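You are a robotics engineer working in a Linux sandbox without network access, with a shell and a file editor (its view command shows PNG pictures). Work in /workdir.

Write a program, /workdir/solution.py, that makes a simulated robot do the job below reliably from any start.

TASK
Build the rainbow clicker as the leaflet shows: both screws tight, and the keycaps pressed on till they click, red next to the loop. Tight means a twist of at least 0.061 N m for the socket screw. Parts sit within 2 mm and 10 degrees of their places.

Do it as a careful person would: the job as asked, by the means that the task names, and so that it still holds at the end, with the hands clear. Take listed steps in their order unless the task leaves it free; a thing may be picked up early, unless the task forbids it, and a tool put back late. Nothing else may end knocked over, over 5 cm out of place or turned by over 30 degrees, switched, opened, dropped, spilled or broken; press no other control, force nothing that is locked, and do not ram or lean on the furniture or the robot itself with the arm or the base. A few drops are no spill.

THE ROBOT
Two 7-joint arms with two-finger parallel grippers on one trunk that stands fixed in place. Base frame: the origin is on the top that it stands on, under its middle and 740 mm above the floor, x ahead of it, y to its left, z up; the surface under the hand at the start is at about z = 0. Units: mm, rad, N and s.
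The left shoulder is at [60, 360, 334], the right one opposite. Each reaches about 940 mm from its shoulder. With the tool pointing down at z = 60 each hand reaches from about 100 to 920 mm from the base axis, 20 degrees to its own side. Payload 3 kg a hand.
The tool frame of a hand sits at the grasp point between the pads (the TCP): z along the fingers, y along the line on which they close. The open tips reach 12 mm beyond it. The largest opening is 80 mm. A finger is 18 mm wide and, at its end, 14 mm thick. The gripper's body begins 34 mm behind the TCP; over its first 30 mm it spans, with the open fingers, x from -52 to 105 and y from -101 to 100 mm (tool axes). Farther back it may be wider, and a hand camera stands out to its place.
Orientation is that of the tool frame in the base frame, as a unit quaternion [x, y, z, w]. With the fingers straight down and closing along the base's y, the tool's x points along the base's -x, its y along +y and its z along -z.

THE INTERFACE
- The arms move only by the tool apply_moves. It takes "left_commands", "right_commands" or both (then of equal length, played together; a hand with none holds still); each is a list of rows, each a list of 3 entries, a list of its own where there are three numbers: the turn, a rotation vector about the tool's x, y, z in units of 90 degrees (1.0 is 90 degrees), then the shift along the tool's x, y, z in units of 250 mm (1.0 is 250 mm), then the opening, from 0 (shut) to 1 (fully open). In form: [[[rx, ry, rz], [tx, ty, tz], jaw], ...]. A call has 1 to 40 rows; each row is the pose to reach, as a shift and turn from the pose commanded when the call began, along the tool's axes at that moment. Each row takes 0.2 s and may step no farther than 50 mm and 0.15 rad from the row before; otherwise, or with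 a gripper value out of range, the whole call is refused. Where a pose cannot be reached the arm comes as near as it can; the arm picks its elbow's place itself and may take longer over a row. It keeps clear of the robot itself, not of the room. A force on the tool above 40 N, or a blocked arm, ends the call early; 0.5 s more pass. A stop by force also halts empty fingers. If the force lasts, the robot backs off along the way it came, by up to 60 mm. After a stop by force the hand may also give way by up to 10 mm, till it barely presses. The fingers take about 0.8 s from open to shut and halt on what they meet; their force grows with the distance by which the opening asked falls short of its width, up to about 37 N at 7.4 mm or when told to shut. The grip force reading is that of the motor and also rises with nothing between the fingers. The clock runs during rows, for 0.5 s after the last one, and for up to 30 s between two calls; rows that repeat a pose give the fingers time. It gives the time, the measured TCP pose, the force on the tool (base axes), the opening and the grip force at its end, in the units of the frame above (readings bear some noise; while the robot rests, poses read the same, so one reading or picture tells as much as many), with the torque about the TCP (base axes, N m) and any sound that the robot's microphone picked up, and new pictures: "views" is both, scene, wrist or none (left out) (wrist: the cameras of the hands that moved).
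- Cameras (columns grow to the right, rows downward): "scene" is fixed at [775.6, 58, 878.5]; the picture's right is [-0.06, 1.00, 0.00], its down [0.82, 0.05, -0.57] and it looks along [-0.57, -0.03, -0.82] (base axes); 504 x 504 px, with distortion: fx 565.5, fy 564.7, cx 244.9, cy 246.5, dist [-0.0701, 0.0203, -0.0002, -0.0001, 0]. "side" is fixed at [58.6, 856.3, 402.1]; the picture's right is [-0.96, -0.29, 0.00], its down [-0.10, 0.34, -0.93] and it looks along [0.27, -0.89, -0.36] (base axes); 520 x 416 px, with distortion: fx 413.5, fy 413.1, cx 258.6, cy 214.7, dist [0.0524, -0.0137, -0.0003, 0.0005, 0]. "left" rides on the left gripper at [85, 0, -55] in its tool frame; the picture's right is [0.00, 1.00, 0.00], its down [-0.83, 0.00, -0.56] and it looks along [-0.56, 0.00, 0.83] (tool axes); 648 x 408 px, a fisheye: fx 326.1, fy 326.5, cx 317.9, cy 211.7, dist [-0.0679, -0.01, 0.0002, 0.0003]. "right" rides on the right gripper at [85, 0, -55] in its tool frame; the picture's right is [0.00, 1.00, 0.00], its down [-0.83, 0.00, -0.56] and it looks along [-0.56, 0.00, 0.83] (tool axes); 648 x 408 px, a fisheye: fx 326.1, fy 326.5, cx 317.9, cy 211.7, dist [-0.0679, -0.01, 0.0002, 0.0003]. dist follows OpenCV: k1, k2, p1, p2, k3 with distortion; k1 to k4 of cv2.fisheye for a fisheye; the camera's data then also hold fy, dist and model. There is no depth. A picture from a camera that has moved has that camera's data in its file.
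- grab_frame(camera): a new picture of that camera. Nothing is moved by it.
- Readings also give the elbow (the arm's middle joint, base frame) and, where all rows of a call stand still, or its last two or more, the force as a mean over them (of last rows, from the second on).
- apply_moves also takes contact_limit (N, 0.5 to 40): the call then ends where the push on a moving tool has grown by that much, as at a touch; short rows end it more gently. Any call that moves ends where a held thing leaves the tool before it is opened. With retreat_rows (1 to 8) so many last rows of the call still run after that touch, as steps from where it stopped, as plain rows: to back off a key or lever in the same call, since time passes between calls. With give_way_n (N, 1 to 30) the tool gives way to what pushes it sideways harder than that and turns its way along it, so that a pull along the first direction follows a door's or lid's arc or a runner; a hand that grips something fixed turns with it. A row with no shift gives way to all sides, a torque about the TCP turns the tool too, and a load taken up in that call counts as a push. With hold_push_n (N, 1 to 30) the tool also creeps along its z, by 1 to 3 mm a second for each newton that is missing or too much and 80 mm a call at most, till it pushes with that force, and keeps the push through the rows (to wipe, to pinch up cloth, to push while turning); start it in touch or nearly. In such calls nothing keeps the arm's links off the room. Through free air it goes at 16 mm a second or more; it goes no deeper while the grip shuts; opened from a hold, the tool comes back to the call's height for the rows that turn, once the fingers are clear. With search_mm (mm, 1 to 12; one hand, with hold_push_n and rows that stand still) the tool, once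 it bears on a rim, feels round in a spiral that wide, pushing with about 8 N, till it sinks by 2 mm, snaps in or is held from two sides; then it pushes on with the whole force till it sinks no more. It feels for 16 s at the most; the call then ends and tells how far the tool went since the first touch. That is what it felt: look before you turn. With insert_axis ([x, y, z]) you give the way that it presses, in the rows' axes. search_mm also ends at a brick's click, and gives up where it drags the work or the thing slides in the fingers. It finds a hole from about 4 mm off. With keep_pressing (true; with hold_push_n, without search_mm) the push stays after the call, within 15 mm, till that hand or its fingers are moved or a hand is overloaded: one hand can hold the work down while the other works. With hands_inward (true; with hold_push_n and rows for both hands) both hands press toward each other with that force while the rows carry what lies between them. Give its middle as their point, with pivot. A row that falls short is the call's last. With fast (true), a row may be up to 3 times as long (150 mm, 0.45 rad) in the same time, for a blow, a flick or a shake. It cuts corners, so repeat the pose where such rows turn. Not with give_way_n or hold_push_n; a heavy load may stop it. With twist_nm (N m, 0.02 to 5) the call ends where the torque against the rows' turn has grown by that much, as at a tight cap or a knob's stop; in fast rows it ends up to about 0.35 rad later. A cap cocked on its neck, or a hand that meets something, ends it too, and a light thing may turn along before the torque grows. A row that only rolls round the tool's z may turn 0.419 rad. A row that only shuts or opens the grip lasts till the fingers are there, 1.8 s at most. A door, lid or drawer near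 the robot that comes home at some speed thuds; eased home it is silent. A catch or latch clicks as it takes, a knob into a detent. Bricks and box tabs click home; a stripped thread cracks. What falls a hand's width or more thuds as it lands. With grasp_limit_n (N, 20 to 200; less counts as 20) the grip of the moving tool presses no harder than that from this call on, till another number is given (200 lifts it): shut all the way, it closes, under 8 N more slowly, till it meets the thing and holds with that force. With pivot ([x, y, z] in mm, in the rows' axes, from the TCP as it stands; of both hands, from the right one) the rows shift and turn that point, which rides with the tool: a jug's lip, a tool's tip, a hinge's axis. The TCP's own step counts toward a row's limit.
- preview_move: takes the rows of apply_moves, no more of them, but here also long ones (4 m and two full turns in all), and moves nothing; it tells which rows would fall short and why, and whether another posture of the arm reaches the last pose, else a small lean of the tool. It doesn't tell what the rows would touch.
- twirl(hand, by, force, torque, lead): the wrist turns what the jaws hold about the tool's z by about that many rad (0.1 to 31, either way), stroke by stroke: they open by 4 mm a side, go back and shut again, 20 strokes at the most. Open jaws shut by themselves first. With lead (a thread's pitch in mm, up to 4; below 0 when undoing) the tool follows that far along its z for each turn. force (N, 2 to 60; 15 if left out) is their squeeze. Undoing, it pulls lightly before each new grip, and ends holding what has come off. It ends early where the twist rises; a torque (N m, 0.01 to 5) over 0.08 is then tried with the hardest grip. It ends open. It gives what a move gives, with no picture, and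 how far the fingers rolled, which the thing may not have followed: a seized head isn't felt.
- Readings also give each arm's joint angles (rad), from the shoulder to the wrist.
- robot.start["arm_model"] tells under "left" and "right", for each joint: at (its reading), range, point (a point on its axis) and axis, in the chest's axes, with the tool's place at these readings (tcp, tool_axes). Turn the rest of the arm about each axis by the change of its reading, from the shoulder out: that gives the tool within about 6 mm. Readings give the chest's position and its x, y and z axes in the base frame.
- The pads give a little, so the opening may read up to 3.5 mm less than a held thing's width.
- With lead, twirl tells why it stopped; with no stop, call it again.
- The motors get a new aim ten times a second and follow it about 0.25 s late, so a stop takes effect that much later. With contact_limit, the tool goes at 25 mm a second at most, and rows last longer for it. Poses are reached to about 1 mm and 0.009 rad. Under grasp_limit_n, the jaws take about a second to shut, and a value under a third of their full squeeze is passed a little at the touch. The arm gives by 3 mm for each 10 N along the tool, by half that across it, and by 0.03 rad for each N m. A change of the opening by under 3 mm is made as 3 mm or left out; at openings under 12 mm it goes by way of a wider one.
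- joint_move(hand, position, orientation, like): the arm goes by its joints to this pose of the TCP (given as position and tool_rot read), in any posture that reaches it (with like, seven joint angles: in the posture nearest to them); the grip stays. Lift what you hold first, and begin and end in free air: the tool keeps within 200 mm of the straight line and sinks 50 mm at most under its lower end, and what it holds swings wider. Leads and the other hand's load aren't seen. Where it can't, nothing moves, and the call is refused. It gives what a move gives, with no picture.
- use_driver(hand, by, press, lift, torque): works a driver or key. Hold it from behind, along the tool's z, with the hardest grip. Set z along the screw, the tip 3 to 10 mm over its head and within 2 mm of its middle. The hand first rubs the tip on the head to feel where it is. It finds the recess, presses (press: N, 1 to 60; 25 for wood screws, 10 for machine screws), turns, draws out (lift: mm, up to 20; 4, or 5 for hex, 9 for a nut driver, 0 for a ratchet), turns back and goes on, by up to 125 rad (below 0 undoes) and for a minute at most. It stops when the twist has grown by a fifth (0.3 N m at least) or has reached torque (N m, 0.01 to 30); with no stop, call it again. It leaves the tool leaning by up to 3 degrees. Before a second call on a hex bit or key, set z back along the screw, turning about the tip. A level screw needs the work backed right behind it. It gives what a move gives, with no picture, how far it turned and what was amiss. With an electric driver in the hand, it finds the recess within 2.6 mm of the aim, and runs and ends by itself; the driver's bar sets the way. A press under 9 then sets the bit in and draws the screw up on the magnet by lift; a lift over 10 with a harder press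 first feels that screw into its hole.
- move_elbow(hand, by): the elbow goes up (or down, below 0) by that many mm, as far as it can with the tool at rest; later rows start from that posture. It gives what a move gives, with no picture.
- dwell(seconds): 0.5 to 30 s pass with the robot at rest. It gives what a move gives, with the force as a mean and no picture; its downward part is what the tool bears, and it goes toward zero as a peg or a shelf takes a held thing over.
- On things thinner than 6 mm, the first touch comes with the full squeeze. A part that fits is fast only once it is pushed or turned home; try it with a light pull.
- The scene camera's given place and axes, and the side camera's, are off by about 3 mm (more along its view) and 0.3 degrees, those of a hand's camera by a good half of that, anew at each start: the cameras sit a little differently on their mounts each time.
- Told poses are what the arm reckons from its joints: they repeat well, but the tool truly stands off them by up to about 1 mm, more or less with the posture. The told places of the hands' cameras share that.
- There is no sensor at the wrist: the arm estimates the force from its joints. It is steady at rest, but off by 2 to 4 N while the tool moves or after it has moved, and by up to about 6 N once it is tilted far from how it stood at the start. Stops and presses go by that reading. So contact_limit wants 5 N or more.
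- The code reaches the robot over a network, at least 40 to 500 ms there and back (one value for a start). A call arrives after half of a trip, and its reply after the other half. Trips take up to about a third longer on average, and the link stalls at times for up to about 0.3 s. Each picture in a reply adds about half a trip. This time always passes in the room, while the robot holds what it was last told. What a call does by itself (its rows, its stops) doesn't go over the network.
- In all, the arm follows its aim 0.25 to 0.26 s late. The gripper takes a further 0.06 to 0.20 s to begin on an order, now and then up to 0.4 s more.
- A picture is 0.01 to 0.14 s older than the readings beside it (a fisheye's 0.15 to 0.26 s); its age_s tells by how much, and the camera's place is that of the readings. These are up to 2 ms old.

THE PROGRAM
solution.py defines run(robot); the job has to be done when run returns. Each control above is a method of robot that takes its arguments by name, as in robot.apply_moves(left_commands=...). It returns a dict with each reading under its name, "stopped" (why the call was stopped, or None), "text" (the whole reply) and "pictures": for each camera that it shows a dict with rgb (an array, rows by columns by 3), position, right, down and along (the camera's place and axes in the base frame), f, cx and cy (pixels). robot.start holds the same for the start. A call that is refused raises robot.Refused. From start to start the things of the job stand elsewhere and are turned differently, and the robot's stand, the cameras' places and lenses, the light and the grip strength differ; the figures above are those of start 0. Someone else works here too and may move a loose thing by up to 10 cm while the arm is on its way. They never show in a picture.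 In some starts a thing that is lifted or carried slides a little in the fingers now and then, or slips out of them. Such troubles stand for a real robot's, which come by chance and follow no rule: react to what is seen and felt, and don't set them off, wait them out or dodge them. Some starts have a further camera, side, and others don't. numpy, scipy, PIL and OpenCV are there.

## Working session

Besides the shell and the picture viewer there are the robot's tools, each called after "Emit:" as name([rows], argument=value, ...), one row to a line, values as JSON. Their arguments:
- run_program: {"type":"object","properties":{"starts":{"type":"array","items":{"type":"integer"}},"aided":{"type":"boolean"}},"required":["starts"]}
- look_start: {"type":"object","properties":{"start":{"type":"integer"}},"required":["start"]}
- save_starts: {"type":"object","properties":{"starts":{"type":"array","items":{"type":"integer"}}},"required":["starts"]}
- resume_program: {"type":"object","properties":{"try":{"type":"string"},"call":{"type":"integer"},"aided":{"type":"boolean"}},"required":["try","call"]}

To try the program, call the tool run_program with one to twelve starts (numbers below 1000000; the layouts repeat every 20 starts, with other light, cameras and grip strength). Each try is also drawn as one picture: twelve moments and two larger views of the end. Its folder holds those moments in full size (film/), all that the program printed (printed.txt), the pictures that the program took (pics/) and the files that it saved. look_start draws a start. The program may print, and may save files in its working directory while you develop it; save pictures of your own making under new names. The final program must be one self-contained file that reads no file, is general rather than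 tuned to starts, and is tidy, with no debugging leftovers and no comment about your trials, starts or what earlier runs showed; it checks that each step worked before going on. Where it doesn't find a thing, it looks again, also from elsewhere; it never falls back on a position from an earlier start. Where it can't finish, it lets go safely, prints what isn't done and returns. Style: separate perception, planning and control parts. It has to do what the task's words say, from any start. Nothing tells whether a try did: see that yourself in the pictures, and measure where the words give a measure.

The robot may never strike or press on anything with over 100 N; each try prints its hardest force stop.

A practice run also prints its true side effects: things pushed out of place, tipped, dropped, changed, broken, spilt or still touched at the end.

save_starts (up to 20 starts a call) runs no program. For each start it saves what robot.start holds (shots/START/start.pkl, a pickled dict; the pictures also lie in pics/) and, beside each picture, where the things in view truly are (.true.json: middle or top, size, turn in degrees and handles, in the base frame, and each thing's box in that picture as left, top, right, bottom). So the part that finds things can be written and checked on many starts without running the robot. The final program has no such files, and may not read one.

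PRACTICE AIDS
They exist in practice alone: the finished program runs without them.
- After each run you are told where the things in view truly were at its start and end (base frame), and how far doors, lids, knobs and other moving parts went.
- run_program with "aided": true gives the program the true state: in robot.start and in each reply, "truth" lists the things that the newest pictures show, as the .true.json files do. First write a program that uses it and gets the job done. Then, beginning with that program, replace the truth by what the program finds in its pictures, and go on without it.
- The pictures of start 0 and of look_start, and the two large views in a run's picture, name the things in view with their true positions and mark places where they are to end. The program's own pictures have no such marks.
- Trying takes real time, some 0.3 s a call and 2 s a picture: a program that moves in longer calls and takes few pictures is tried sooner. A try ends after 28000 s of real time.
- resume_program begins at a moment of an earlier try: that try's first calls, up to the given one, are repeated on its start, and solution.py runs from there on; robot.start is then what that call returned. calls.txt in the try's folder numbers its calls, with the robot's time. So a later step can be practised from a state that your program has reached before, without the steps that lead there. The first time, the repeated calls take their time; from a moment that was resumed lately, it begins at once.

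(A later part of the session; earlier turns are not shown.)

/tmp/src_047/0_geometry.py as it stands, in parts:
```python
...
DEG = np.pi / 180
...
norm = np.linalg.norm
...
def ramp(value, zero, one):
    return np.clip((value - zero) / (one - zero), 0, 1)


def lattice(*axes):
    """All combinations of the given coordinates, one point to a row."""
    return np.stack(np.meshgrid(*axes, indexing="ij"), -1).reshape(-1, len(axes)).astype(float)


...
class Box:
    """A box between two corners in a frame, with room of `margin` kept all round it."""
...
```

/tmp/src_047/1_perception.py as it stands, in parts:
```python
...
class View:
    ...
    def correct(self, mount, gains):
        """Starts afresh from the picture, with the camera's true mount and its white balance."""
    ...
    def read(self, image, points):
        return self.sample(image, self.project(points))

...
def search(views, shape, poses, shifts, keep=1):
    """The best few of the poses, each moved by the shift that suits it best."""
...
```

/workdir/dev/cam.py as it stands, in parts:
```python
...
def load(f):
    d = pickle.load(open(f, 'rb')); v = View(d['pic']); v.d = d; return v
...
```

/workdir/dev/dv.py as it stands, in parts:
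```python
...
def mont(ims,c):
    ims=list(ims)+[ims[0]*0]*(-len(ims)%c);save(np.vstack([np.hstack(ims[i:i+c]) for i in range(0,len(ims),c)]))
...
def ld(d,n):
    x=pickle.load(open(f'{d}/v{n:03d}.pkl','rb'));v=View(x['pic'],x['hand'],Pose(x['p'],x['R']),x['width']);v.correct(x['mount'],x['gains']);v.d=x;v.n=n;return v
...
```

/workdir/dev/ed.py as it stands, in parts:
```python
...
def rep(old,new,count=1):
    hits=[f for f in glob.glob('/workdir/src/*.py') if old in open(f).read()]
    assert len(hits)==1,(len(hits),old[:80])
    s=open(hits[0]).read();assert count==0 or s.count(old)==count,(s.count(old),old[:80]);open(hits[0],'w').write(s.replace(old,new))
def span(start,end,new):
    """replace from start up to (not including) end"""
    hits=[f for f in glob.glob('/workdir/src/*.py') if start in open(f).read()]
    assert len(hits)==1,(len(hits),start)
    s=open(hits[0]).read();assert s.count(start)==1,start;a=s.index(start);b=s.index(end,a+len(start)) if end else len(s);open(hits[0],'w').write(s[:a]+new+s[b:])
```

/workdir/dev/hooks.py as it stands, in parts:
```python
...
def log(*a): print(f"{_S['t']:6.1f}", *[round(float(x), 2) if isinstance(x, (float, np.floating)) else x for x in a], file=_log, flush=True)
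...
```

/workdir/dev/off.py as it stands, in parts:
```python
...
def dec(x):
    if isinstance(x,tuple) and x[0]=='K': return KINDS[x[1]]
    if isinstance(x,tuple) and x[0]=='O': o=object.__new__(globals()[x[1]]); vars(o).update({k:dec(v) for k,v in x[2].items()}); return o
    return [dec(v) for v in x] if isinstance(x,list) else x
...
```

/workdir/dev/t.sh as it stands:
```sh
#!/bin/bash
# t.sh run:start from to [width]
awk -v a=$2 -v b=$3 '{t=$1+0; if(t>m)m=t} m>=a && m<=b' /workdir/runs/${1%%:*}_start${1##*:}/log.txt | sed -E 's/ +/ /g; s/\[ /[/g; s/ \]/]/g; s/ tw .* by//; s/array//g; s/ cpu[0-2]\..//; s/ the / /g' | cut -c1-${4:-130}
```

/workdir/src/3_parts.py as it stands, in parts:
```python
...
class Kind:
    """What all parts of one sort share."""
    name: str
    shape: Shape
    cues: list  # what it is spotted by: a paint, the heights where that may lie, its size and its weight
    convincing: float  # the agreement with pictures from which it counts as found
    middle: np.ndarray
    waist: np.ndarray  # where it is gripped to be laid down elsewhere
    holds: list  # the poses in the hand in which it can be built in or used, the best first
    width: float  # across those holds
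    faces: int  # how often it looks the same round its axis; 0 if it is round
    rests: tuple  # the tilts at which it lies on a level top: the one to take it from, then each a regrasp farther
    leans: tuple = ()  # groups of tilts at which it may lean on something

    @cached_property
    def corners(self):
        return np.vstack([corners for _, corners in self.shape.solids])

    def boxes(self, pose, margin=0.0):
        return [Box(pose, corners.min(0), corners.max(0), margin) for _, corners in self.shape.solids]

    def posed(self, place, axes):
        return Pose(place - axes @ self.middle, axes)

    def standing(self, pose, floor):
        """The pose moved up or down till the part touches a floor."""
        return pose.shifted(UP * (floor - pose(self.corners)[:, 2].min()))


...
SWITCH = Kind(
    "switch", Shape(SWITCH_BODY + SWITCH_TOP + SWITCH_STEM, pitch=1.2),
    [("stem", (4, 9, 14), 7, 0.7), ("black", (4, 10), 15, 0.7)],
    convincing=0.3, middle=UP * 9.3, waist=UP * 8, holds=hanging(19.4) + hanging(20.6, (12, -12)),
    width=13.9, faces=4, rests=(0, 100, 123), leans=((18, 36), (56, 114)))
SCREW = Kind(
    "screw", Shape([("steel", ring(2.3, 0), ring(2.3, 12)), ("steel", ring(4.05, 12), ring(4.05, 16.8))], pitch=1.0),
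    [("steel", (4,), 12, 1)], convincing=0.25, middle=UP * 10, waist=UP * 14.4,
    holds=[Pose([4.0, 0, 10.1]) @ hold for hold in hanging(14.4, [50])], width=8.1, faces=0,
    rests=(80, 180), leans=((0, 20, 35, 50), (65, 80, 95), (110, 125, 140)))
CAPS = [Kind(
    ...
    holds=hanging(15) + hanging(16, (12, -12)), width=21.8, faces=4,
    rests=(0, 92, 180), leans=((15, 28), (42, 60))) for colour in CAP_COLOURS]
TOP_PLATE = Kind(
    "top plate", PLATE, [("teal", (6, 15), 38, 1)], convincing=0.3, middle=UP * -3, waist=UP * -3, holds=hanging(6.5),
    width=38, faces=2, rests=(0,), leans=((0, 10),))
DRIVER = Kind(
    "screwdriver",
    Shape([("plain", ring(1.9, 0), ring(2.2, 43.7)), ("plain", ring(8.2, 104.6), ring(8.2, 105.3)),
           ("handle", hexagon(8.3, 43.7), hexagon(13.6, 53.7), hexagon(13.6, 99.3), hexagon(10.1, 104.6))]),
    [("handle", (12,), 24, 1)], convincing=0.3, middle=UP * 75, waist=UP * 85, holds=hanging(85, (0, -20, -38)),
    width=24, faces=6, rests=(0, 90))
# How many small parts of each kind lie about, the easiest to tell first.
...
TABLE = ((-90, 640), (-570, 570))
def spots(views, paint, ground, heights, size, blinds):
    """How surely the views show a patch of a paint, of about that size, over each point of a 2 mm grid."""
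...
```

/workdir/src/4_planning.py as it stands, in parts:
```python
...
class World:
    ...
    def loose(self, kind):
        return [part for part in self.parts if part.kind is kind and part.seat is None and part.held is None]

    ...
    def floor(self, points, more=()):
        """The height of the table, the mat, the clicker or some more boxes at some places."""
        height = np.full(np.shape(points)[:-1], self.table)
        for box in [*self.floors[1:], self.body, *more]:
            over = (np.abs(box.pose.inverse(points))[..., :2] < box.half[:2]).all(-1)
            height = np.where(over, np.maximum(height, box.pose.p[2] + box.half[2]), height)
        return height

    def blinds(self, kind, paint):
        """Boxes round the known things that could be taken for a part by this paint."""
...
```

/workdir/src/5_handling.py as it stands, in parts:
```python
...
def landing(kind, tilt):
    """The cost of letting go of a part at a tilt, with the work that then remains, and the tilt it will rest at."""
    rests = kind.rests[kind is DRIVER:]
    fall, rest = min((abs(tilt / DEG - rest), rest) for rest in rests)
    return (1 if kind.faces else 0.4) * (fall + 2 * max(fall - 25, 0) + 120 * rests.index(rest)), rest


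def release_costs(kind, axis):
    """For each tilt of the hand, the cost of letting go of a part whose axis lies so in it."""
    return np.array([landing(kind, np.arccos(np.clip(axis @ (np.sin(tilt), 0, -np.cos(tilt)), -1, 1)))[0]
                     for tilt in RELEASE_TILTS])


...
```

```bash
cd /workdir && sed -n '/^class Box/,$p' src/0_geometry.py; cat > dev/t_lost0.py <<'E'
import glob,pickle,numpy as np
out=[]
for d in sorted(glob.glob('runs/0*_start*')):
    if int(d[5:8])<37 or not glob.glob(d+'/s1.pkl'): continue
    X=[]
    for f in sorted(glob.glob(d+'/v*.pkl')):
        x=pickle.load(open(f,'rb'));x['cz']=x['pic']['position'][2];del x['pic'];X.append(x)
    if not X[0]['truth']: continue
    def parts(xs):
        r={}
        for x in xs:
            for t in x['truth']:
                if t['name'] in('key switch','socket screw','keycap'): r[t['name'],tuple(np.round(np.array(t['centre'])/4))]=(t['name'],np.array(t['centre']),t['tilt'])
        return list(r.values())
    first=parts(X[:8]);n=16;seen=[]
    while n<len(X)-8:
        if all(x['cz']>360 for x in X[n:n+8]):
            kp,kR=X[n]['kit']
            for nm,c,t in parts(X[n:n+8]):
                l=(c-kp)@kR
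                if abs(l[0])<104 and abs(l[1])<4 and t<5: continue
                if any(nm==m and np.linalg.norm(c-e)<10 for m,e,_ in first): continue
                if sum(np.linalg.norm(c-e)<5 for e in seen)<2: out.append((d,n,nm,c,t));seen.append(c);print(out[-1])
            n+=8
        else: n+=1
pickle.dump(out,open('/tmp/lost.pkl','wb'))
E
python dev/t_lost0.py | sed 's/array//; s/runs.//' | cut -c1-90; df -h /workdir | tail -1
```

```text
class Box:
    """A box between two corners in a frame, with room of `margin` kept all round it."""

    def __init__(self, frame, low, high, margin=0.0):
        self.pose = frame @ Pose(np.add(low, high) / 2)
        self.half = np.abs(np.subtract(high, low)) / 2
        self.margin = margin

    def moved(self, frame):
        return Box(frame @ self.pose, -self.half, self.half, self.margin)

    def points(self, count=2, margin=0.0):
        return self.pose(lattice(*[np.linspace(-1, 1, count)] * 3) * (self.half + margin))

    def distance(self, points):
        outside = np.maximum(np.abs(self.pose.inverse(points)) - self.half, 0)
        return norm(outside, axis=-1) - self.margin

    def hides(self, eye, points):
        """Whether the box lies on the lines of sight from the eye to the points."""
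        start = self.pose.inverse(eye)
        way = self.pose.inverse(points) - start + 1e-9
        half = self.half + self.margin
        near, far = (-half - start) / way, (half - start) / way
        enter, leave = np.minimum(near, far).max(-1), np.maximum(near, far).min(-1)
        return (enter < leave) & (enter < 1) & (leave > 0)


def finger_boxes(tool, opening):
    boxes = []
    for side in (-1, 1):
        inner = side * opening / 2
        boxes += [Box(tool, (-9, inner, -8), (9, inner + side * 14, FINGERTIP)),
                  Box(tool, (-10, inner + side * 5, -19), (10, inner + side * 21, -2)),
                  Box(tool, (-10.5, inner + side * 5, -33), (10.5, inner + side * 27, -13))]
    return boxes


def palm_box(tool):
    return Box(tool, (-19, -101, -62), (19, 101, -32), 1)


('037_start34', 87, 'socket screw', ([216., 167.,   3.]), 80)
('037_start34', 87, 'socket screw', ([237., -50.,  27.]), 79)
('037_start34', 107, 'socket screw', ([216., 167.,   3.]), 80)
('037_start34', 107, 'socket screw', ([237., -50.,  27.]), 79)
('037_start34', 168, 'key switch', ([165., 160.,  21.]), 0)
('037_start34', 168, 'key switch', ([158., 108.,  21.]), 0)
('037_start34', 168, 'key switch', ([155.,  83.,  21.]), 0)
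('037_start34', 168, 'key switch', ([169., 186.,  21.]), 0)
('037_start34', 168, 'key switch', ([162., 134.,  21.]), 0)
('037_start34', 168, 'key switch', ([172., 211.,  21.]), 0)
('037_start34', 168, 'keycap', ([201., -60.,   7.]), 0)
('037_start34', 168, 'keycap', ([ 244., -249.,   -1.]), 0)
('037_start34', 168, 'keycap', ([207., -16.,   7.]), 0)
('037_start34', 168, 'keycap', ([ 66., -35.,  -1.]), 0)
('037_start34', 168, 'keycap', ([ 195., -105.,    7.]), 0)
('037_start34', 168, 'keycap', ([146., -53.,   7.]), 0)
('037_start34', 168, 'socket screw', ([169., 291.,   3.]), 80)
('037_start34', 168, 'socket screw', ([151.,  70.,  27.]), 78)
('037_start34', 178, 'key switch', ([165., 160.,  21.]), 0)
('037_start34', 178, 'key switch', ([158., 108.,  21.]), 0)
('037_start34', 178, 'key switch', ([155.,  83.,  21.]), 0)
('037_start34', 178, 'key switch', ([169., 186.,  21.]), 0)
('037_start34', 178, 'key switch', ([162., 134.,  21.]), 0)
('037_start34', 178, 'key switch', ([172., 211.,  21.]), 0)
('037_start34', 178, 'keycap', ([201., -60.,   7.]), 0)
('037_start34', 178, 'keycap', ([ 244., -249.,   -1.]), 0)
('037_start34', 178, 'keycap', ([207., -16.,   7.]), 0)
('037_start34', 178, 'keycap', ([ 66., -35.,  -1.]), 0)
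('037_start34', 178, 'keycap', ([ 195., -105.,    7.]), 0)
('037_start34', 178, 'keycap', ([146., -53.,   7.]), 0)
('037_start34', 178, 'socket screw', ([169., 291.,   3.]), 80)
('037_start34', 178, 'socket screw', ([151.,  70.,  27.]), 78)
('037_start39', 137, 'keycap', ([460., -56.,   3.]), 180)
('047_start52', 76, 'key switch', ([156., 396.,  -3.]), 100)
('047_start52', 76, 'keycap', ([292., -59.,   5.]), 0)
('047_start52', 76, 'socket screw', ([420., 283.,  -6.]), 80)
('047_start52', 76, 'socket screw', ([376., 185.,   2.]), 80)
('047_start52', 91, 'key switch', ([156., 396.,  -3.]), 100)
('047_start52', 91, 'keycap', ([292., -59.,   5.]), 0)
('047_start52', 91, 'socket screw', ([420., 283.,  -6.]), 80)
('047_start52', 91, 'socket screw', ([376., 185.,   2.]), 80)
('047_start53', 99, 'keycap', ([ 391., -223.,    6.]), 0)
('048_start67', 99, 'key switch', ([391., 373.,   3.]), 0)
('048_start67', 115, 'key switch', ([391., 373.,   3.]), 0)
('049_start100', 59, 'key switch', ([364.,  38.,  21.]), 126)
('049_start100', 77, 'key switch', ([364.,  38.,  21.]), 126)
('049_start100', 286, 'key switch', ([367.,  28.,   6.]), 123)
('049_start101', 144, 'socket screw', ([253.,  79.,  41.]), 17)
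('049_start101', 170, 'socket screw', ([253.,  79.,  41.]), 17)
('049_start104', 104, 'socket screw', ([ 249., -149.,   32.]), 26)
('049_start106', 60, 'key switch', ([ 428., -193.,    0.]), 0)
('049_start106', 74, 'key switch', ([ 428., -193.,    0.]), 0)
('049_start106', 93, 'key switch', ([ 535., -190.,    1.]), 100)
('049_start106', 107, 'key switch', ([ 535., -190.,    1.]), 100)
('049_start108', 56, 'key switch', ([115., 152.,   4.]), 0)
('049_start109', 84, 'key switch', ([370.,  93.,   7.]), 148)
('049_start109', 103, 'key switch', ([370.,  93.,   7.]), 148)
('049_start110', 168, 'socket screw', ([457., 174.,   6.]), 180)
('049_start115', 56, 'key switch', ([ 153., -323.,    9.]), 0)
('049_start115', 72, 'key switch', ([ 153., -323.,    9.]), 0)
/dev/vda        252G   18G   64G  22% /
```

```bash
cd /workdir && cat > dev/t_lost.py <<'E'
exec(open('/workdir/dev/off.py').read())
L=pickle.load(open('/tmp/lost.pkl','rb'))
keep={('037_start34',87),('048_start67',99),('049_start100',59),('049_start100',77),('049_start100',286),('049_start106',60),('049_start106',74),('049_start108',56),('049_start109',84),('049_start109',103),('049_start110',168),('049_start115',56),('049_start115',72)}
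def maps(views,kind,w,blinds):
    xs,ys=(np.arange(lo,hi,2.0) for lo,hi in TABLE);g=lattice(xs,ys,[0]).reshape(len(xs),len(ys),3)
    g[...,2]=w.floor(g,[TOP_PLATE.boxes(p.pose)[0] for p in w.loose(TOP_PLATE)])
    return g,sum(sh*spots(views,p,g,h,s,blinds(p)) for p,h,s,sh in kind.cues)
ims=[]
for d,n,nm,c,t in L:
    if (d[5:],n) not in keep: continue
    kind=SWITCH if 'switch' in nm else SCREW
    V=[ld(d,k) for k in range(n,n+8)];tt=V[0].d['t']
    S=max((pickle.load(open(f,'rb')) for f in glob.glob(d+'/s*.pkl')),key=lambda s:(s['t']<=tt)*s['t']);w=dec(S['world'])
    B=[ld(d,k) for k in range(8)]
    for v in B: v.correct(*S['arms'][v.hand][:2])
    def lean(p):
        bl=w.blinds(kind,p);pl=[q.pose for q in w.loose(TOP_PLATE)]
        return [Box(b.pose,-b.half,b.half,-4 if b is w.scenery[-1] else b.margin) for b in bl if b not in w.scenery[:-1] and not(pl and b.half[0]>100 and b.half[2]<4)]
    res=[]
    for bl in (lambda p:w.blinds(kind,p),lean):
        g,a=maps(V,kind,w,bl);_,b=maps(B,kind,w,bl);near=norm((g-c)[...,:2],axis=2)<14
        for m in (a,a-cv2.dilate(b,np.ones((5,5)))):
            pk=(m>=cv2.dilate(m,np.ones((15,15))))&~near
            res.append(f'{m[near].max():.2f}/{m[pk].max():.2f}#{(m[pk]>m[near].max()).sum():<3}')
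    print(d[5:],n,nm,c,*res,g[pk][m[pk].argmax()][:2])
    im=np.dstack([np.clip(m*800,0,255)]*3).astype(np.uint8);cv2.circle(im,(int((c[1]+570)/2),int((c[0]+90)/2)),12,(255,0,0));ims.append(im)
mont(ims[:12],3)
E
python dev/t_lost.py
```

```text
037_start34 87 socket screw [216. 167.   3.] 0.79/0.90#13  0.79/0.60#0   0.79/0.90#13  0.79/0.60#0   [ 78. 450.]
037_start34 87 socket screw [237. -50.  27.] 0.37/0.90#52  0.04/0.79#130 0.37/0.90#64  0.04/0.79#198 [212. 174.]
048_start67 99 key switch [391. 373.   3.] 0.00/0.47#42  0.00/0.43#32  0.37/0.47#8   0.37/0.43#1   [ 92. 440.]
049_start100 59 key switch [364.  38.  21.] 0.31/0.51#9   0.31/0.44#1   0.49/0.51#1   0.40/0.44#1   [ 88. 442.]
049_start100 77 key switch [364.  38.  21.] 0.21/0.49#13  0.21/0.29#1   0.51/0.49#0   0.47/0.29#0   [  90. -442.]
049_start100 286 key switch [367.  28.   6.] 0.46/0.49#1   0.34/0.35#2   0.46/0.49#1   0.34/0.35#2   [  82. -444.]
049_start106 60 key switch [ 428. -193.    0.] 0.27/0.48#10  0.27/0.44#1   0.37/0.48#9   0.37/0.44#1   [ 86. 442.]
049_start106 74 key switch [ 428. -193.    0.] 0.31/0.50#6   0.31/0.25#0   0.39/0.50#4   0.39/0.25#0   [572. 568.]
049_start108 56 key switch [115. 152.   4.] 0.41/0.49#3   0.41/0.43#1   0.41/0.49#3   0.41/0.43#1   [ 90. 440.]
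049_start109 84 key switch [370.  93.   7.] 0.42/0.47#4   0.42/0.43#1   0.57/0.47#0   0.57/0.43#0   [ 84. 442.]
049_start109 103 key switch [370.  93.   7.] 0.44/0.46#1   0.44/0.31#0   0.57/0.46#0   0.57/0.45#0   [ 514. -532.]
049_start110 168 socket screw [457. 174.   6.] 0.07/0.86#192 0.01/0.65#238 0.76/0.86#4   0.73/0.65#0   [ 82. 450.]
049_start115 56 key switch [ 153. -323.    9.] 0.35/0.49#5   0.19/0.45#1   0.35/0.49#5   0.19/0.45#1   [ 92. 440.]
049_start115 72 key switch [ 153. -323.    9.] 0.13/0.49#8   -0.00/0.35#151016 0.13/0.49#17  -0.00/0.35#125115 [  94. -442.]
```

View /workdir/pics/a.png

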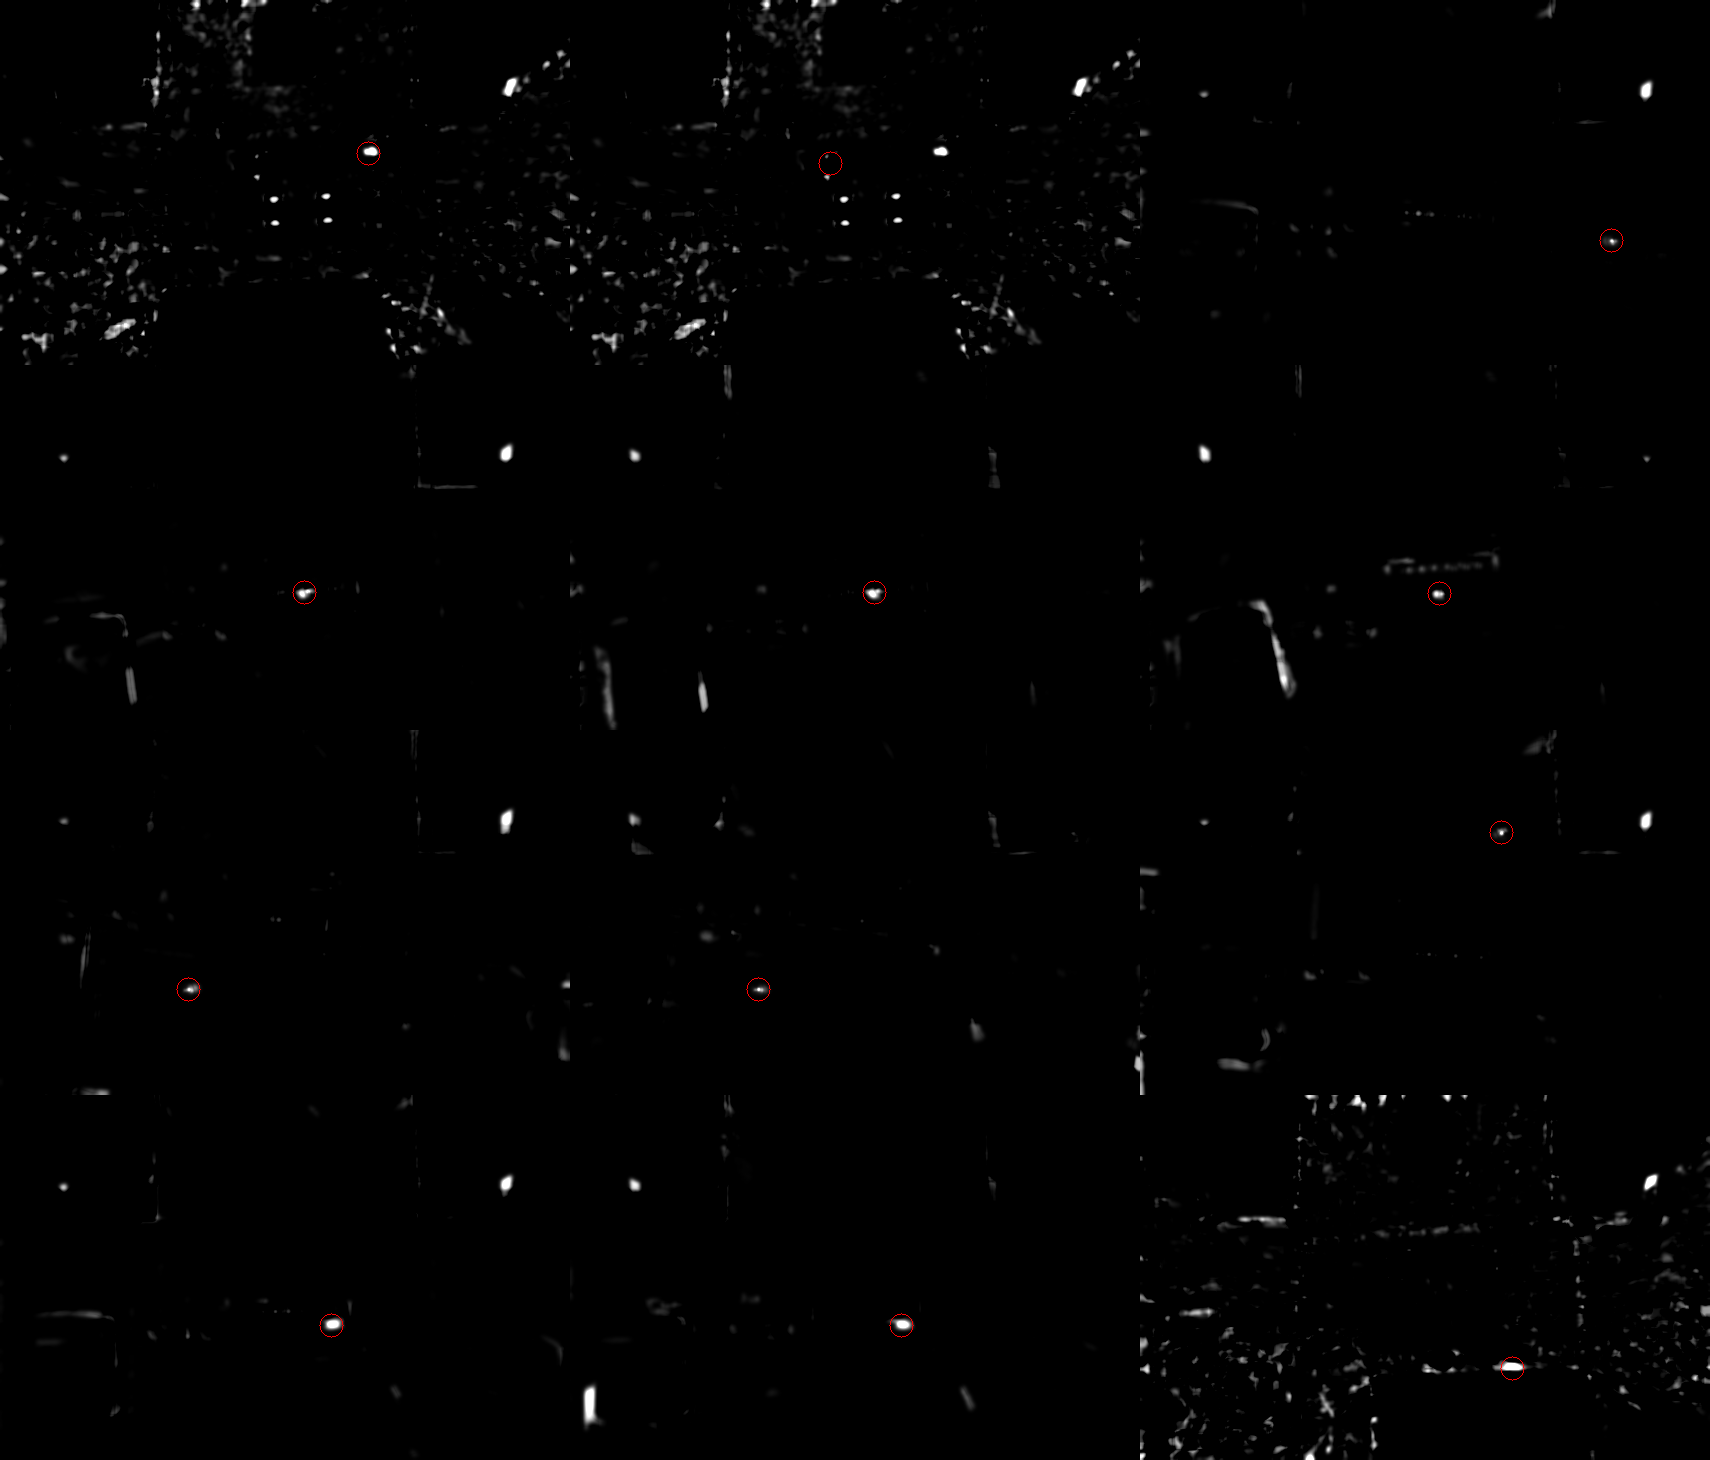

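```bash
cd /workdir && cat > dev/high.py <<'E'
import glob,re,sys,collections
for f in sorted(glob.glob(f'runs/{sys.argv[1]}_start*/log.txt')):
    out=[];held=None;tot=0
    for l in open(f):
        m=re.search(r'take (take|get at) the ([\w ]+?) (left|right) c\S+ \[(.*?)\].*\[(.*?)\]',l)
        if m: last=f"{m[1][0]}:{m[2].split()[-1][:6]}{m[3][0].upper()}({','.join(x.split('.')[0] for x in m[4].split()[:2])})q5={m[5].split()[4]}"
        if ' grip ' in l and 'grip 0.0' not in l: held=last;ch=[];t0=float(l.split()[0])
        if held and 'change True' in l: ch.append(l.split()[-1])
        m=re.search(r'take (bring|lay|reach|see)',l)
        if held and m:
            tot+=float(l.split()[0])-t0
            if ch: out.append(held+'+'.join(['']+ch))
            held=None
    print(f[5:-8],round(tot),' '.join(out))
E
python dev/high.py 047; python dev/high.py 039
```

```text
047_start52 158 t:switchL(256,408)q5=-2.3+12s t:keycapR(218,-163)q5=-2.3+10s
047_start53 176 t:switchL(252,249)q5=2.2+9s t:switchL(281,285)q5=-1.6+11s g:keycapR(172,-261)q5=-2.5+16s
047_start62 181 t:switchL(175,190)q5=-2.5+10s
047_start64 190 t:switchL(239,311)q5=-2.4+11s t:switchL(300,267)q5=-2.1+6s t:keycapR(305,-257)q5=-2.4+11s g:keycapR(303,-341)q5=2.4+10s
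047_start65 263 t:switchL(101,191)q5=2.4+10s t:switchL(301,404)q5=2.2+12s t:keycapR(226,-238)q5=2.3+13s
047_start67 292 t:switchL(248,373)q5=2.3+11s
047_start71 154 t:switchL(268,285)q5=-2.3+12s t:switchL(210,253)q5=-2.5+10s
047_start72 158 t:switchL(253,458)q5=2.3+12s g:switchL(157,441)q5=0.4+12s
047_start73 250 t:switchR(421,-252)q5=-0.5+12s t:switchL(103,112)q5=-2.3+10s g:keycapR(313,-392)q5=2.5+10s g:keycapR(311,-446)q5=2.3+18s t:keycapR(270,-387)q5=2.4+10s
047_start77 270 t:switchL(170,221)q5=2.5+9s t:switchL(288,355)q5=2.3+8s t:keycapR(138,-84)q5=2.3+8s
047_start78 79 t:switchL(244,196)q5=-1.5+10s
047_start96 186 t:switchL(307,364)q5=-2.4+12s t:keycapR(230,-208)q5=2.5+10s
039_start40 176 
039_start41 222 t:switchL(174,74)q5=1.5+8s
039_start43 240 t:switchL(237,122)q5=2.4+8s t:switchL(166,235)q5=-2.4+12s g:keycapR(396,-346)q5=-2.1+18s
039_start46 215 t:switchL(73,182)q5=2.4+9s t:switchL(278,334)q5=2.6+13s t:keycapR(239,-220)q5=2.4+10s g:keycapR(229,-264)q5=2.4+19s
039_start48 250 t:switchL(234,373)q5=-2.4+12s g:screwL(529,249)q5=-0.5+22s
039_start50 190 t:keycapR(247,-229)q5=-2.3+12s
039_start52 150 t:keycapR(214,-159)q5=-2.4+10s
039_start53 159 t:switchL(252,249)q5=2.2+9s t:switchL(281,285)q5=-1.7+10s g:keycapR(308,-281)q5=2.6+17s
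039_start54 168 g:keycapR(315,-213)q5=-2.2+12s
039_start55 203 t:switchL(291,307)q5=-2.4+12s g:keycapR(370,-293)q5=-0.+34s
039_start58 235 t:switchR(38,129)q5=0.1+6s t:keycapR(331,-254)q5=-2.4+12s t:keycapR(224,-302)q5=-2.4+11s g:keycapR(336,-299)q5=-2.4+9s
039_start59 182 t:switchL(232,304)q5=2.4+8s g:keycapR(214,-268)q5=2.4+9s g:keycapR(285,-262)q5=-2.2+16s
```

```bash
cd /workdir && dev/t.sh 049:73 811 1330 175 | grep -v " spin \|found no way to take" | head -70
```

```text
 811.1 screw_shows v84 True TRUE [-0.5 0.8 -0.3] y-19.0 t0
 811.1 STEP 10 tighten -94.0 real 827
 816.4 take see screwdriver right c4 [370.79 -348.81 87.41] y-120.0 t120.0 [0.2 0.4 0.1 2.5 -0.6 1.3 -0.2]
 821.3 take see screwdriver right c3 [430.85 -450.04 87.41] y150.0 t120.0 [-0.2 0.6 -0.2 2. 0.2 1.6 0.]
 825.2 take take screwdriver right c24 [381.31 -421.66 87.23] y154.6 t180.0 [-0.1 -0.2 -0.1 3. -0.1 0.4 0.3]
 826.0 pick v87 d [0.31 -0.28 0.] [-0. -0. -4.] ag0.79 es0.72 TRUE [-0.1 0.3 -0.9] y-89.0 t0
 834.4 grip 23.6 [-0.6 -0.6 0.2] 31.6
 839.3 CHAOS screwdriver [376.9 -412.8 339.8] y162.5 t179.8 thud
 839.3 SETBACK CHAOS v87
 840.5 grip 0.0 [1.3 -0.1 1.8] 21.5
 848.5 take see screwdriver right c4 [448.73 -448.63 87.41] y120.0 t120.0 [-0.2 0.6 -0.3 2.1 0.6 1.6 0.2]
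 852.3 take see screwdriver right c3 [398.26 -411.22 132.23] y-150.0 t180.0 [-0. -0.2 -0.1 2.9 -0.1 0.4 -0.6]
 855.1 take take screwdriver right c24 [382.28 -419.48 87.2] y-143.7 t178.4 [-0.1 -0.2 -0.1 2.9 -0.1 0.4 -0.7]
 855.9 pick v90 d [0.29 -0.2 -0.] [-0.2 0.2 -5.5] ag0.66 es0.62 TRUE [-0.2 -0.4 -0.8] y-89.0 t2
 864.4 grip 23.5 [-0.1 -0.2 1.5] 31.8
 876.4 take bring screwdriver to its place right c32 [243.33 -93.88 112.22] y-159.0 t180.0 [1.5 -0.3 -0.6 3. -0.4 0.5 -3.5]
 877.2 fit_driver v91 (([0., 0., 0.]), ([0., 0., 0.]), 'TRUE [0.1 0.3 -0.2] y150.0 t0')
 877.2 fit_case v91 [-0.48 -0.28 0.33] ag0.49 es0.88
 881.4 press 6.5 went 6.6 to 111.57 [0.5 0.6 0.3] 23.4
 883.8 press 6.5 went 3.1 to 108.47 [-1.2 1.4 4.6] 23.4
 886.5 fit_case v92 [-0.35 0.17 -0.12] ag0.38 es0.87
 886.5 tip [-0.11 0. 85.19] -> [-0.58 -0.1 84.97]
1007.3 STEP 11 tighten 94.0 real 1158
1017.7 take reach holder right c-9 [380.78 -421.32 87.2] y-149.4 t179.7 [0.3 -0.3 -0.6 2.9 -0.4 0.5 -0.4]
1018.5 fit_driver v93 (([0., 0., 0.]), ([0., 0., 0.]), 'TRUE [0.4 0.4 0.5] y-89.0 t0')
1018.5 stow v93 d [0.16 0.27 -0.] [0. 0. 3.1] ag0.18 es0.84 
1025.3 press 5.4 went 5.7 to 118.67 [-0.3 -1.2 2.1] 23.4
1028.5 press 24.7 went 24.8 to 93.87 [0.3 -1.2 1.1] 23.4
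1031.0 STOP right force on tool changed by as much as was asked None [-2.9 0.6 8.8] 23.4
1031.0 press 12 went 10.0 to 83.87 [-2.9 0.6 8.8] 23.4
1037.1 take see screwdriver right c4 [370.76 -348.63 87.41] y-120.0 t120.0 [0.6 0.4 -0.2 2.5 -0.6 1.3 -0.2]
1042.0 take see screwdriver right c3 [430.83 -449.86 87.41] y150.0 t120.0 [0.1 0.6 -0.4 2. 0.4 1.7 -0.1]
1048.3 take take screwdriver right c70 [382.21 -420.76 87.22] y-25.7 t141.0 [-0.1 0.1 -0.1 2.5 0.1 1.2 -3.]
1049.2 pick v96 d [0.75 0.01 0.] [-0.1 -0.1 -3.6] ag0.64 es0.51 TRUE [1.1 0.5 -0.9] y-90.0 t0
1055.4 grip 23.5 [0.6 0.1 2.6] 32.0
1061.0 take bring screwdriver to its place right c130 [245.46 -280.88 111.91] y-24.0 t141.8 [0.3 -0.2 0.2 2.9 -0.1 1.1 -3.3]
1061.9 fit_driver v97 (([0.69, 0.05, -0.]), ([0.4, -0.2, 0.]), 'TRUE [-0.3 -0.9 -0.6] y-14.0 t2')
1061.9 fit_case v97 [-0.24 -0.66 -0.39] ag0.33 es0.79
1066.1 press 6.5 went 6.5 to 111.27 [0.4 -0.9 -0.1] 23.4
1068.5 press 6.5 went 2.9 to 108.37 [1. 0.5 6.9] 23.4
1071.2 fit_case v98 [0.15 0.61 -0.16] ag0.45 es0.84
1071.2 tip [53.2 -0.05 66.15] -> [52.89 0.25 66.37]
1112.8 SETBACK key misses screw v98
1113.6 grip 23.4 [1.8 -0.2 1.7] 32.3
1117.1 take bring screwdriver to its place right c130 [244.5 -280.8 111.9] y-23.9 t141.6 [0.3 -0.2 0.2 2.9 -0.1 1.1 -3.3]
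1117.9 fit_driver v99 (([-9.07, -0.01, 0.]), ([-5.3, 3. , 0.]), 'TRUE [0.3 0.3 0.5] y-15.0 t3')
1117.9 fit_case v99 [-0.39 -0.18 0.72] ag0.31 es0.79
1122.1 press 6.5 went 6.9 to 110.97 [0.1 0.3 1.6] 23.4
1124.5 press 6.5 went 4.0 to 106.97 [-0.7 -0.8 6.4] 23.4
1127.2 fit_case v100 [0.22 0.5 -0.41] ag0.51 es0.88
1127.2 tip [45.76 0.3 71.98] -> [46.01 0.4 69.65]
1173.9 SETBACK key misses screw v100
1174.7 grip 23.4 [0.2 -2.4 1.9] 31.8
1180.7 take reach holder right c-9 [380.72 -421.1 85.7] y-29.2 t146.7 [-0. 0. -0.2 2.6 0.2 1.1 -3.]
1181.5 fit_driver v101 (([-0.2 , -0.68, -0.]), ([-0.4, -0.3, -0.]), 'TRUE [-2.2 1.5 1.] y-89.0 t3')
1181.5 stow v101 d [-0.15 -0.11 -0.] [-0. -0. -6.] ag0.63 es0.75 
1185.1 press 6.0 went 5.9 to 117.57 [-0.6 0.2 1.7] 23.4
1186.8 STOP right force on tool changed by as much as was asked None [-1.2 0.3 2.8] 23.4
1186.8 press 25.1 went 1.9 to 115.67 [-1.2 0.3 2.8] 23.4
1190.3 press 5.5 went 5.5 to 117.47 [-1. 0.2 1.8] 23.4
1192.1 STOP right force on tool changed by as much as was asked None [0. 0.2 3.5] 23.4
1192.1 press 25.0 went 2.3 to 115.17 [0. 0.2 3.5] 23.4
1199.3 press 5.3 went 4.7 to 118.07 [-0.2 0.2 0.8] 23.4
1201.2 STOP right force on tool changed by as much as was asked None [-1. -0.2 2.1] 23.4
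1201.2 press 25.6 went 3.3 to 114.77 [-1. -0.2 2.1] 23.4
1208.0 press 5.6 went 5.6 to 117.47 [-0.3 -0.3 2.4] 23.4
1210.2 STOP right force on tool changed by as much as was asked None [-0.8 -1. 1.] 23.4
1210.2 press 25.0 went 3.8 to 113.67 [-0.8 -1. 1.] 23.4
1217.2 press 5.8 went 6.2 to 117.07 [-0.1 -2. 2.3] 23.4
1220.4 press 24.6 went 24.4 to 92.67 [-2.1 -0.9 2.3] 23.4
```

```bash
cd /workdir && dev/t.sh 049:73 1071 1175 175 | grep " spin "; dev/t.sh 049:73 1220 1300 150 | grep -v " spin \|found no way to take" | head -24; grep -n "fit screwdriver" runs/049_start73/log.txt | cut -c1-150 | head -12; grep -B6 -A1 "left the tool" runs/049_start73/log.txt | grep -v "SETBACK\|take see"| cut -c1-170
```

```text
1078.4 spin [93.3 0.1 16.] 20.9 -> [94.8 1.5 15.4] [-2. -2. 18.] 1.21 
1083.8 spin [93.1 1.8 16.3] 23.1 -> [94.7 1.7 13.5] [1. -1. 11.] 1.2 
1090.0 spin [93.2 2.1 16.] 19.5 -> [94.9 3. 14.4] [0. -2. 13.] 1.2 
1098.7 spin [93.3 1.5 15.7] 20.2 -> [95.1 2.8 12.6] [3. -2. 6.] 1.21 
1106.5 spin [93.6 1.5 15.5] 21.3 -> [94.7 2.1 15.1] [-1. -1. 18.] 1.2 
1135.8 spin [92.9 1.3 16.3] 21.7 -> [93.5 3.1 16.1] [-1. 3. 24.] 1.2 
1144.7 spin [92.9 0.8 15.] 15.9 -> [94.4 1.5 14.5] [-2. -3. 19.] 1.2 
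1150.1 spin [93.2 1.5 15.8] 16.4 -> [94.8 1.2 12.6] [-2. -2. 6.] 1.21 
1155.6 spin [93.7 0.8 15.3] 18.3 -> [95.1 2.3 13.9] [0. -2. 13.] 1.21 
1164.3 spin [93.4 1.4 15.2] 16.2 -> [95.4 1.9 12.3] [1. -2. 6.] 1.2 
1169.9 spin [93.1 1.7 14.8] 18.0 -> [95.8 2.8 14.5] [1. -4. 20.] 1.21 
1220.4 press 24.6 went 24.4 to 92.67 [-2.1 -0.9 2.3] 23.4
1222.8 press 12 went 11.9 to 80.77 [-6.7 -0.9 4.5] 23.4
1229.9 take see screwdriver right c4 [371.06 -348.39 87.41] y-120.0 t120.0 [0.4 0.4 -0. 2.5 -0.6 1.3 -0.2]
1234.8 take see screwdriver right c3 [431.12 -449.61 87.41] y150.0 t120.0 [-0. 0.6 -0.3 2. 0.3 1.6 -0.]
1238.0 take see screwdriver right c0 [441.62 -445.61 51.86] y120.0 t150.0 [0.1 0.4 -0.4 2.4 0.6 0.9 0.2]
1244.9 take see screwdriver right c41 [450.63 -469.8 108.3] y-0.0 t165.0 [0.1 0.1 -0.3 2.5 -0. 0.7 -3.4]
1245.7 fit screwdriver [104, 105] [367.95 -435.79 6.01] y31.3 t90.0 s0.12 False TRUE [-5.1 -0.6 21.] y-107.0 t120
1252.2 take see screwdriver right c0 [463.62 -435.61 43.86] y120.0 t150.0 [0.1 0.4 -0.4 2.4 0.7 0.9 0.2]
1259.4 take see screwdriver right c41 [472.63 -459.8 100.3] y-0.0 t165.0 [0.1 0.2 -0.3 2.5 0. 0.7 -3.4]
1260.2 fit screwdriver [106, 107] [362.54 -415.73 6.01] y19.6 t90.0 s0.05 False TRUE [-4.5 -8.4 21.] y-107.0 t120
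1266.7 take see screwdriver right c0 [465.62 -435.61 43.86] y120.0 t150.0 [0.1 0.4 -0.4 2.4 0.7 0.9 0.2]
1273.8 take see screwdriver right c41 [474.63 -459.8 100.3] y-0.0 t165.0 [0.1 0.2 -0.3 2.5 0. 0.7 -3.4]
1274.6 fit screwdriver [108, 109] [368.11 -435.65 6.01] y-134.3 t90.0 s0.08 False TRUE [-5.2 -0.8 21.] y-107.0 t120
1281.2 take see screwdriver right c0 [463.62 -435.61 43.86] y120.0 t150.0 [0.1 0.4 -0.4 2.4 0.7 0.9 0.2]
1287.8 take see screwdriver right c41 [472.63 -459.8 100.3] y-0.0 t165.0 [-0.2 0.2 -0.1 2.5 -0.1 0.7 -3.3]
1288.7 fit screwdriver [110, 111] [360.68 -415.78 6.01] y-168.8 t90.0 s0.09 False TRUE [-2.7 -8.4 21.] y-107.0 t120
1295.2 take see screwdriver right c0 [463.62 -435.61 43.86] y120.0 t150.0 [-0.1 0.4 -0.2 2.4 0.6 0.9 0.3]
290:1245.7   fit screwdriver [104, 105] [ 367.95 -435.79    6.01] y31.3 t90.0 s0.12 False TRUE [-5.1 -0.6 21. ] y-107.0 t120
293:1260.2   fit screwdriver [106, 107] [ 362.54 -415.73    6.01] y19.6 t90.0 s0.05 False TRUE [-4.5 -8.4 21. ] y-107.0 t120
296:1274.6   fit screwdriver [108, 109] [ 368.11 -435.65    6.01] y-134.3 t90.0 s0.08 False TRUE [-5.2 -0.8 21. ] y-107.0 t120
299:1288.7   fit screwdriver [110, 111] [ 360.68 -415.78    6.01] y-168.8 t90.0 s0.09 False TRUE [-2.7 -8.4 21. ] y-107.0 t120
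302:1302.6   fit screwdriver [112, 113] [ 360.66 -415.62    6.01] y-156.1 t90.0 s0.07 False TRUE [-2.7 -8.2 21. ] y-107.0 t120
307:1349.5   fit screwdriver [124, 125] [ 221.34 -252.86   14.01] y69.0 t90.0 s-0.14 True TRUE [ 187.5 -105.5   13. ] y-107.0 t120
310:1357.2   fit screwdriver [126, 127] [ 205.47 -396.54   14.01] y74.4 t90.0 s-0.16 True TRUE [189.1 -65.1  13. ] y-107.0 t120
313:1364.8   fit screwdriver [128, 129] [ 218.56 -254.15   14.01] y-91.1 t90.0 s-0.16 True TRUE [ 190.5 -104.2   13. ] y-107.0 t120
316:1372.4   fit screwdriver [130, 131] [ 218.44 -258.85   14.01] y-86.6 t90.0 s-0.16 True TRUE [190.1 -99.5  13. ] y-107.0 t120
319:1380.0   fit screwdriver [132, 133] [ 206.15 -396.95   14.01] y67.3 t90.0 s-0.16 True TRUE [189.3 -64.9  13. ] y-107.0 t120
324:1433.3   fit screwdriver [144, 145] [ 364.42 -438.14    6.01] y-150.4 t90.0 s0.17 False TRUE [-1.5  1.6 21. ] y-107.0 t120
326:1437.2   fit screwdriver [144, 145, 146] [ 352.32 -404.     14.01] y-169.3 t90.0 s0.23 False TRUE [ 4.1 -8.5 13. ] y-107.0 t120
2228.4   fit screwdriver [290, 291] [ 363.83 -475.43   14.01] y-65.2 t90.0 s0.60 True TRUE [ 1.5 -2.2 -1. ] y-161.0 t90
2253.2   take get at the screwdriver right c195 [ 342.37 -399.61   29.6 ] y-74.2 t136.0 [-1.4 -0.8  1.9  3.  -0.6  0.  -0.7] cpu0.2
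2254.1     pick v292 d [0.29 0.23 0.  ] [-0.3 -0.  -0. ] ag0.52 es0.34 TRUE [ 1.5 -1.9 -1. ] y-161.0 t90
2258.8     grip 20.4 [ 1.1 -1.5 12.5] 31.6
2259.7    STOP right the held thing left the tool None [-0.4  0.   0.7] 0.0
2260.5     grip 0.0 [-0.2 -0.1  0.8] 25.2
--
2291.0   fit screwdriver [295, 296] [ 364.9  -475.86   14.01] y113.0 t90.0 s0.52 True TRUE [ 0.1 -1.9 -1. ] y-161.0 t90
2291.0    elbow [-1.51  0.8   0.89  2.26 -0.11  1.31  0.66] [-1.06  0.57  0.47  2.25  0.21  1.33  0.37]
2312.0   take get at the screwdriver right c198 [ 343.96 -399.9    28.69] y-74.6 t136.0 [-0.6  0.2  0.7  2.9 -1.6  0.9 -0.2] cpu0.1
2312.8     pick v297 d [ 0.17  2.77 -0.  ] [-2.3  0.  -0. ] ag0.67 es0.46 TRUE [-0.6 -1.9 -1. ] y-161.0 t90
2317.6     grip 20.7 [ 0.2 -2.3 13.5] 32.1
2318.7    STOP right the held thing left the tool None [ 0.1 -0.7  0.2] 0.0
2319.5     grip 0.0 [ 0.5 -1.4  0.5] 25.5
```

```bash
cd /workdir && cp -r src /tmp/src_049 && cat dev/ed.py && cat > /tmp/e.py <<'E'
import sys; sys.path.insert(0,'dev')
from ed import *
# --- rests and brinks
rep('''    rests: tuple  # the tilts at which it lies on a level top: the one to take it from, then each a regrasp farther
''','''    rests: tuple  # the tilts at which it lies on a level top: the one to take it from, then each a regrasp farther
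    brinks: tuple  # the tilts beyond which it falls toward the next of those
''')
rep("rests=(0, 100, 123), leans","rests=(0, 100, 123), brinks=(38, 114), leans")
rep("rests=(80, 180), leans","rests=(80, 180), brinks=(150,), leans")
rep("rests=(0, 92, 180), leans=((15, 28), (42, 60)))","rests=(0, 92, 180), brinks=(55, 104), leans=((15, 28), (42, 60), (120, 140, 160)))")
rep("rests=(0,), leans=((0, 10),))","rests=(0,), brinks=())")
rep("faces=6, rests=(0, 90))","faces=6, rests=(0, 90), brinks=(-5,), leans=((60, 75), (105, 120)))")
span('''    rests = kind.rests[kind is DRIVER:]''','''def release_costs''','''    rest = kind.rests[np.searchsorted(kind.brinks, tilt / DEG)]
    fall, regrasps = abs(tilt / DEG - rest), sum(ramp(tilt / DEG, brink - 11, brink + 3) for brink in kind.brinks)
    return (1 if kind.faces else 0.4) * (fall + 2 * max(fall - 25, 0) + 120 * regrasps), rest


''')
E
python /tmp/e.py; sed -n '/^def landing/,/^def stances/p' src/5_handling.py; grep -h "take take the screwdriver" runs/0{39,47,49}*/log.txt | awk '{print $(NF-9),$(NF-8)}' | grep -o " *t1[0-9]*" | tr -d ' ' | sort | uniq -c; grep -l "take take the screwdriver.* t1[456]" runs/0{30,37,39,47,49}*/log.txt
```

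```text
import glob
def rep(old,new,count=1):
    hits=[f for f in glob.glob('/workdir/src/*.py') if old in open(f).read()]
    assert len(hits)==1,(len(hits),old[:80])
    s=open(hits[0]).read();assert count==0 or s.count(old)==count,(s.count(old),old[:80]);open(hits[0],'w').write(s.replace(old,new))
def span(start,end,new):
    """replace from start up to (not including) end"""
    hits=[f for f in glob.glob('/workdir/src/*.py') if start in open(f).read()]
    assert len(hits)==1,(len(hits),start)
    s=open(hits[0]).read();assert s.count(start)==1,start;a=s.index(start);b=s.index(end,a+len(start)) if end else len(s);open(hits[0],'w').write(s[:a]+new+s[b:])
def landing(kind, tilt):
    """The cost of letting go of a part at a tilt, with the work that then remains, and the tilt it will rest at."""
    rest = kind.rests[np.searchsorted(kind.brinks, tilt / DEG)]
    fall, regrasps = abs(tilt / DEG - rest), sum(ramp(tilt / DEG, brink - 11, brink + 3) for brink in kind.brinks)
    return (1 if kind.faces else 0.4) * (fall + 2 * max(fall - 25, 0) + 120 * regrasps), rest


def release_costs(kind, axis):
    """For each tilt of the hand, the cost of letting go of a part whose axis lies so in it."""
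    return np.array([landing(kind, np.arccos(np.clip(axis @ (np.sin(tilt), 0, -np.cos(tilt)), -1, 1)))[0]
                     for tilt in RELEASE_TILTS])


def stances(part, skews=(0,)):
      2 t141
      1 t144
      1 t160
      1 t161
      2 t176
      4 t177
     16 t178
     23 t180
runs/030_start18/log.txt
runs/037_start26/log.txt
runs/037_start32/log.txt
runs/039_start46/log.txt
runs/047_start72/log.txt
runs/047_start73/log.txt
runs/049_start104/log.txt
runs/049_start73/log.txt
```

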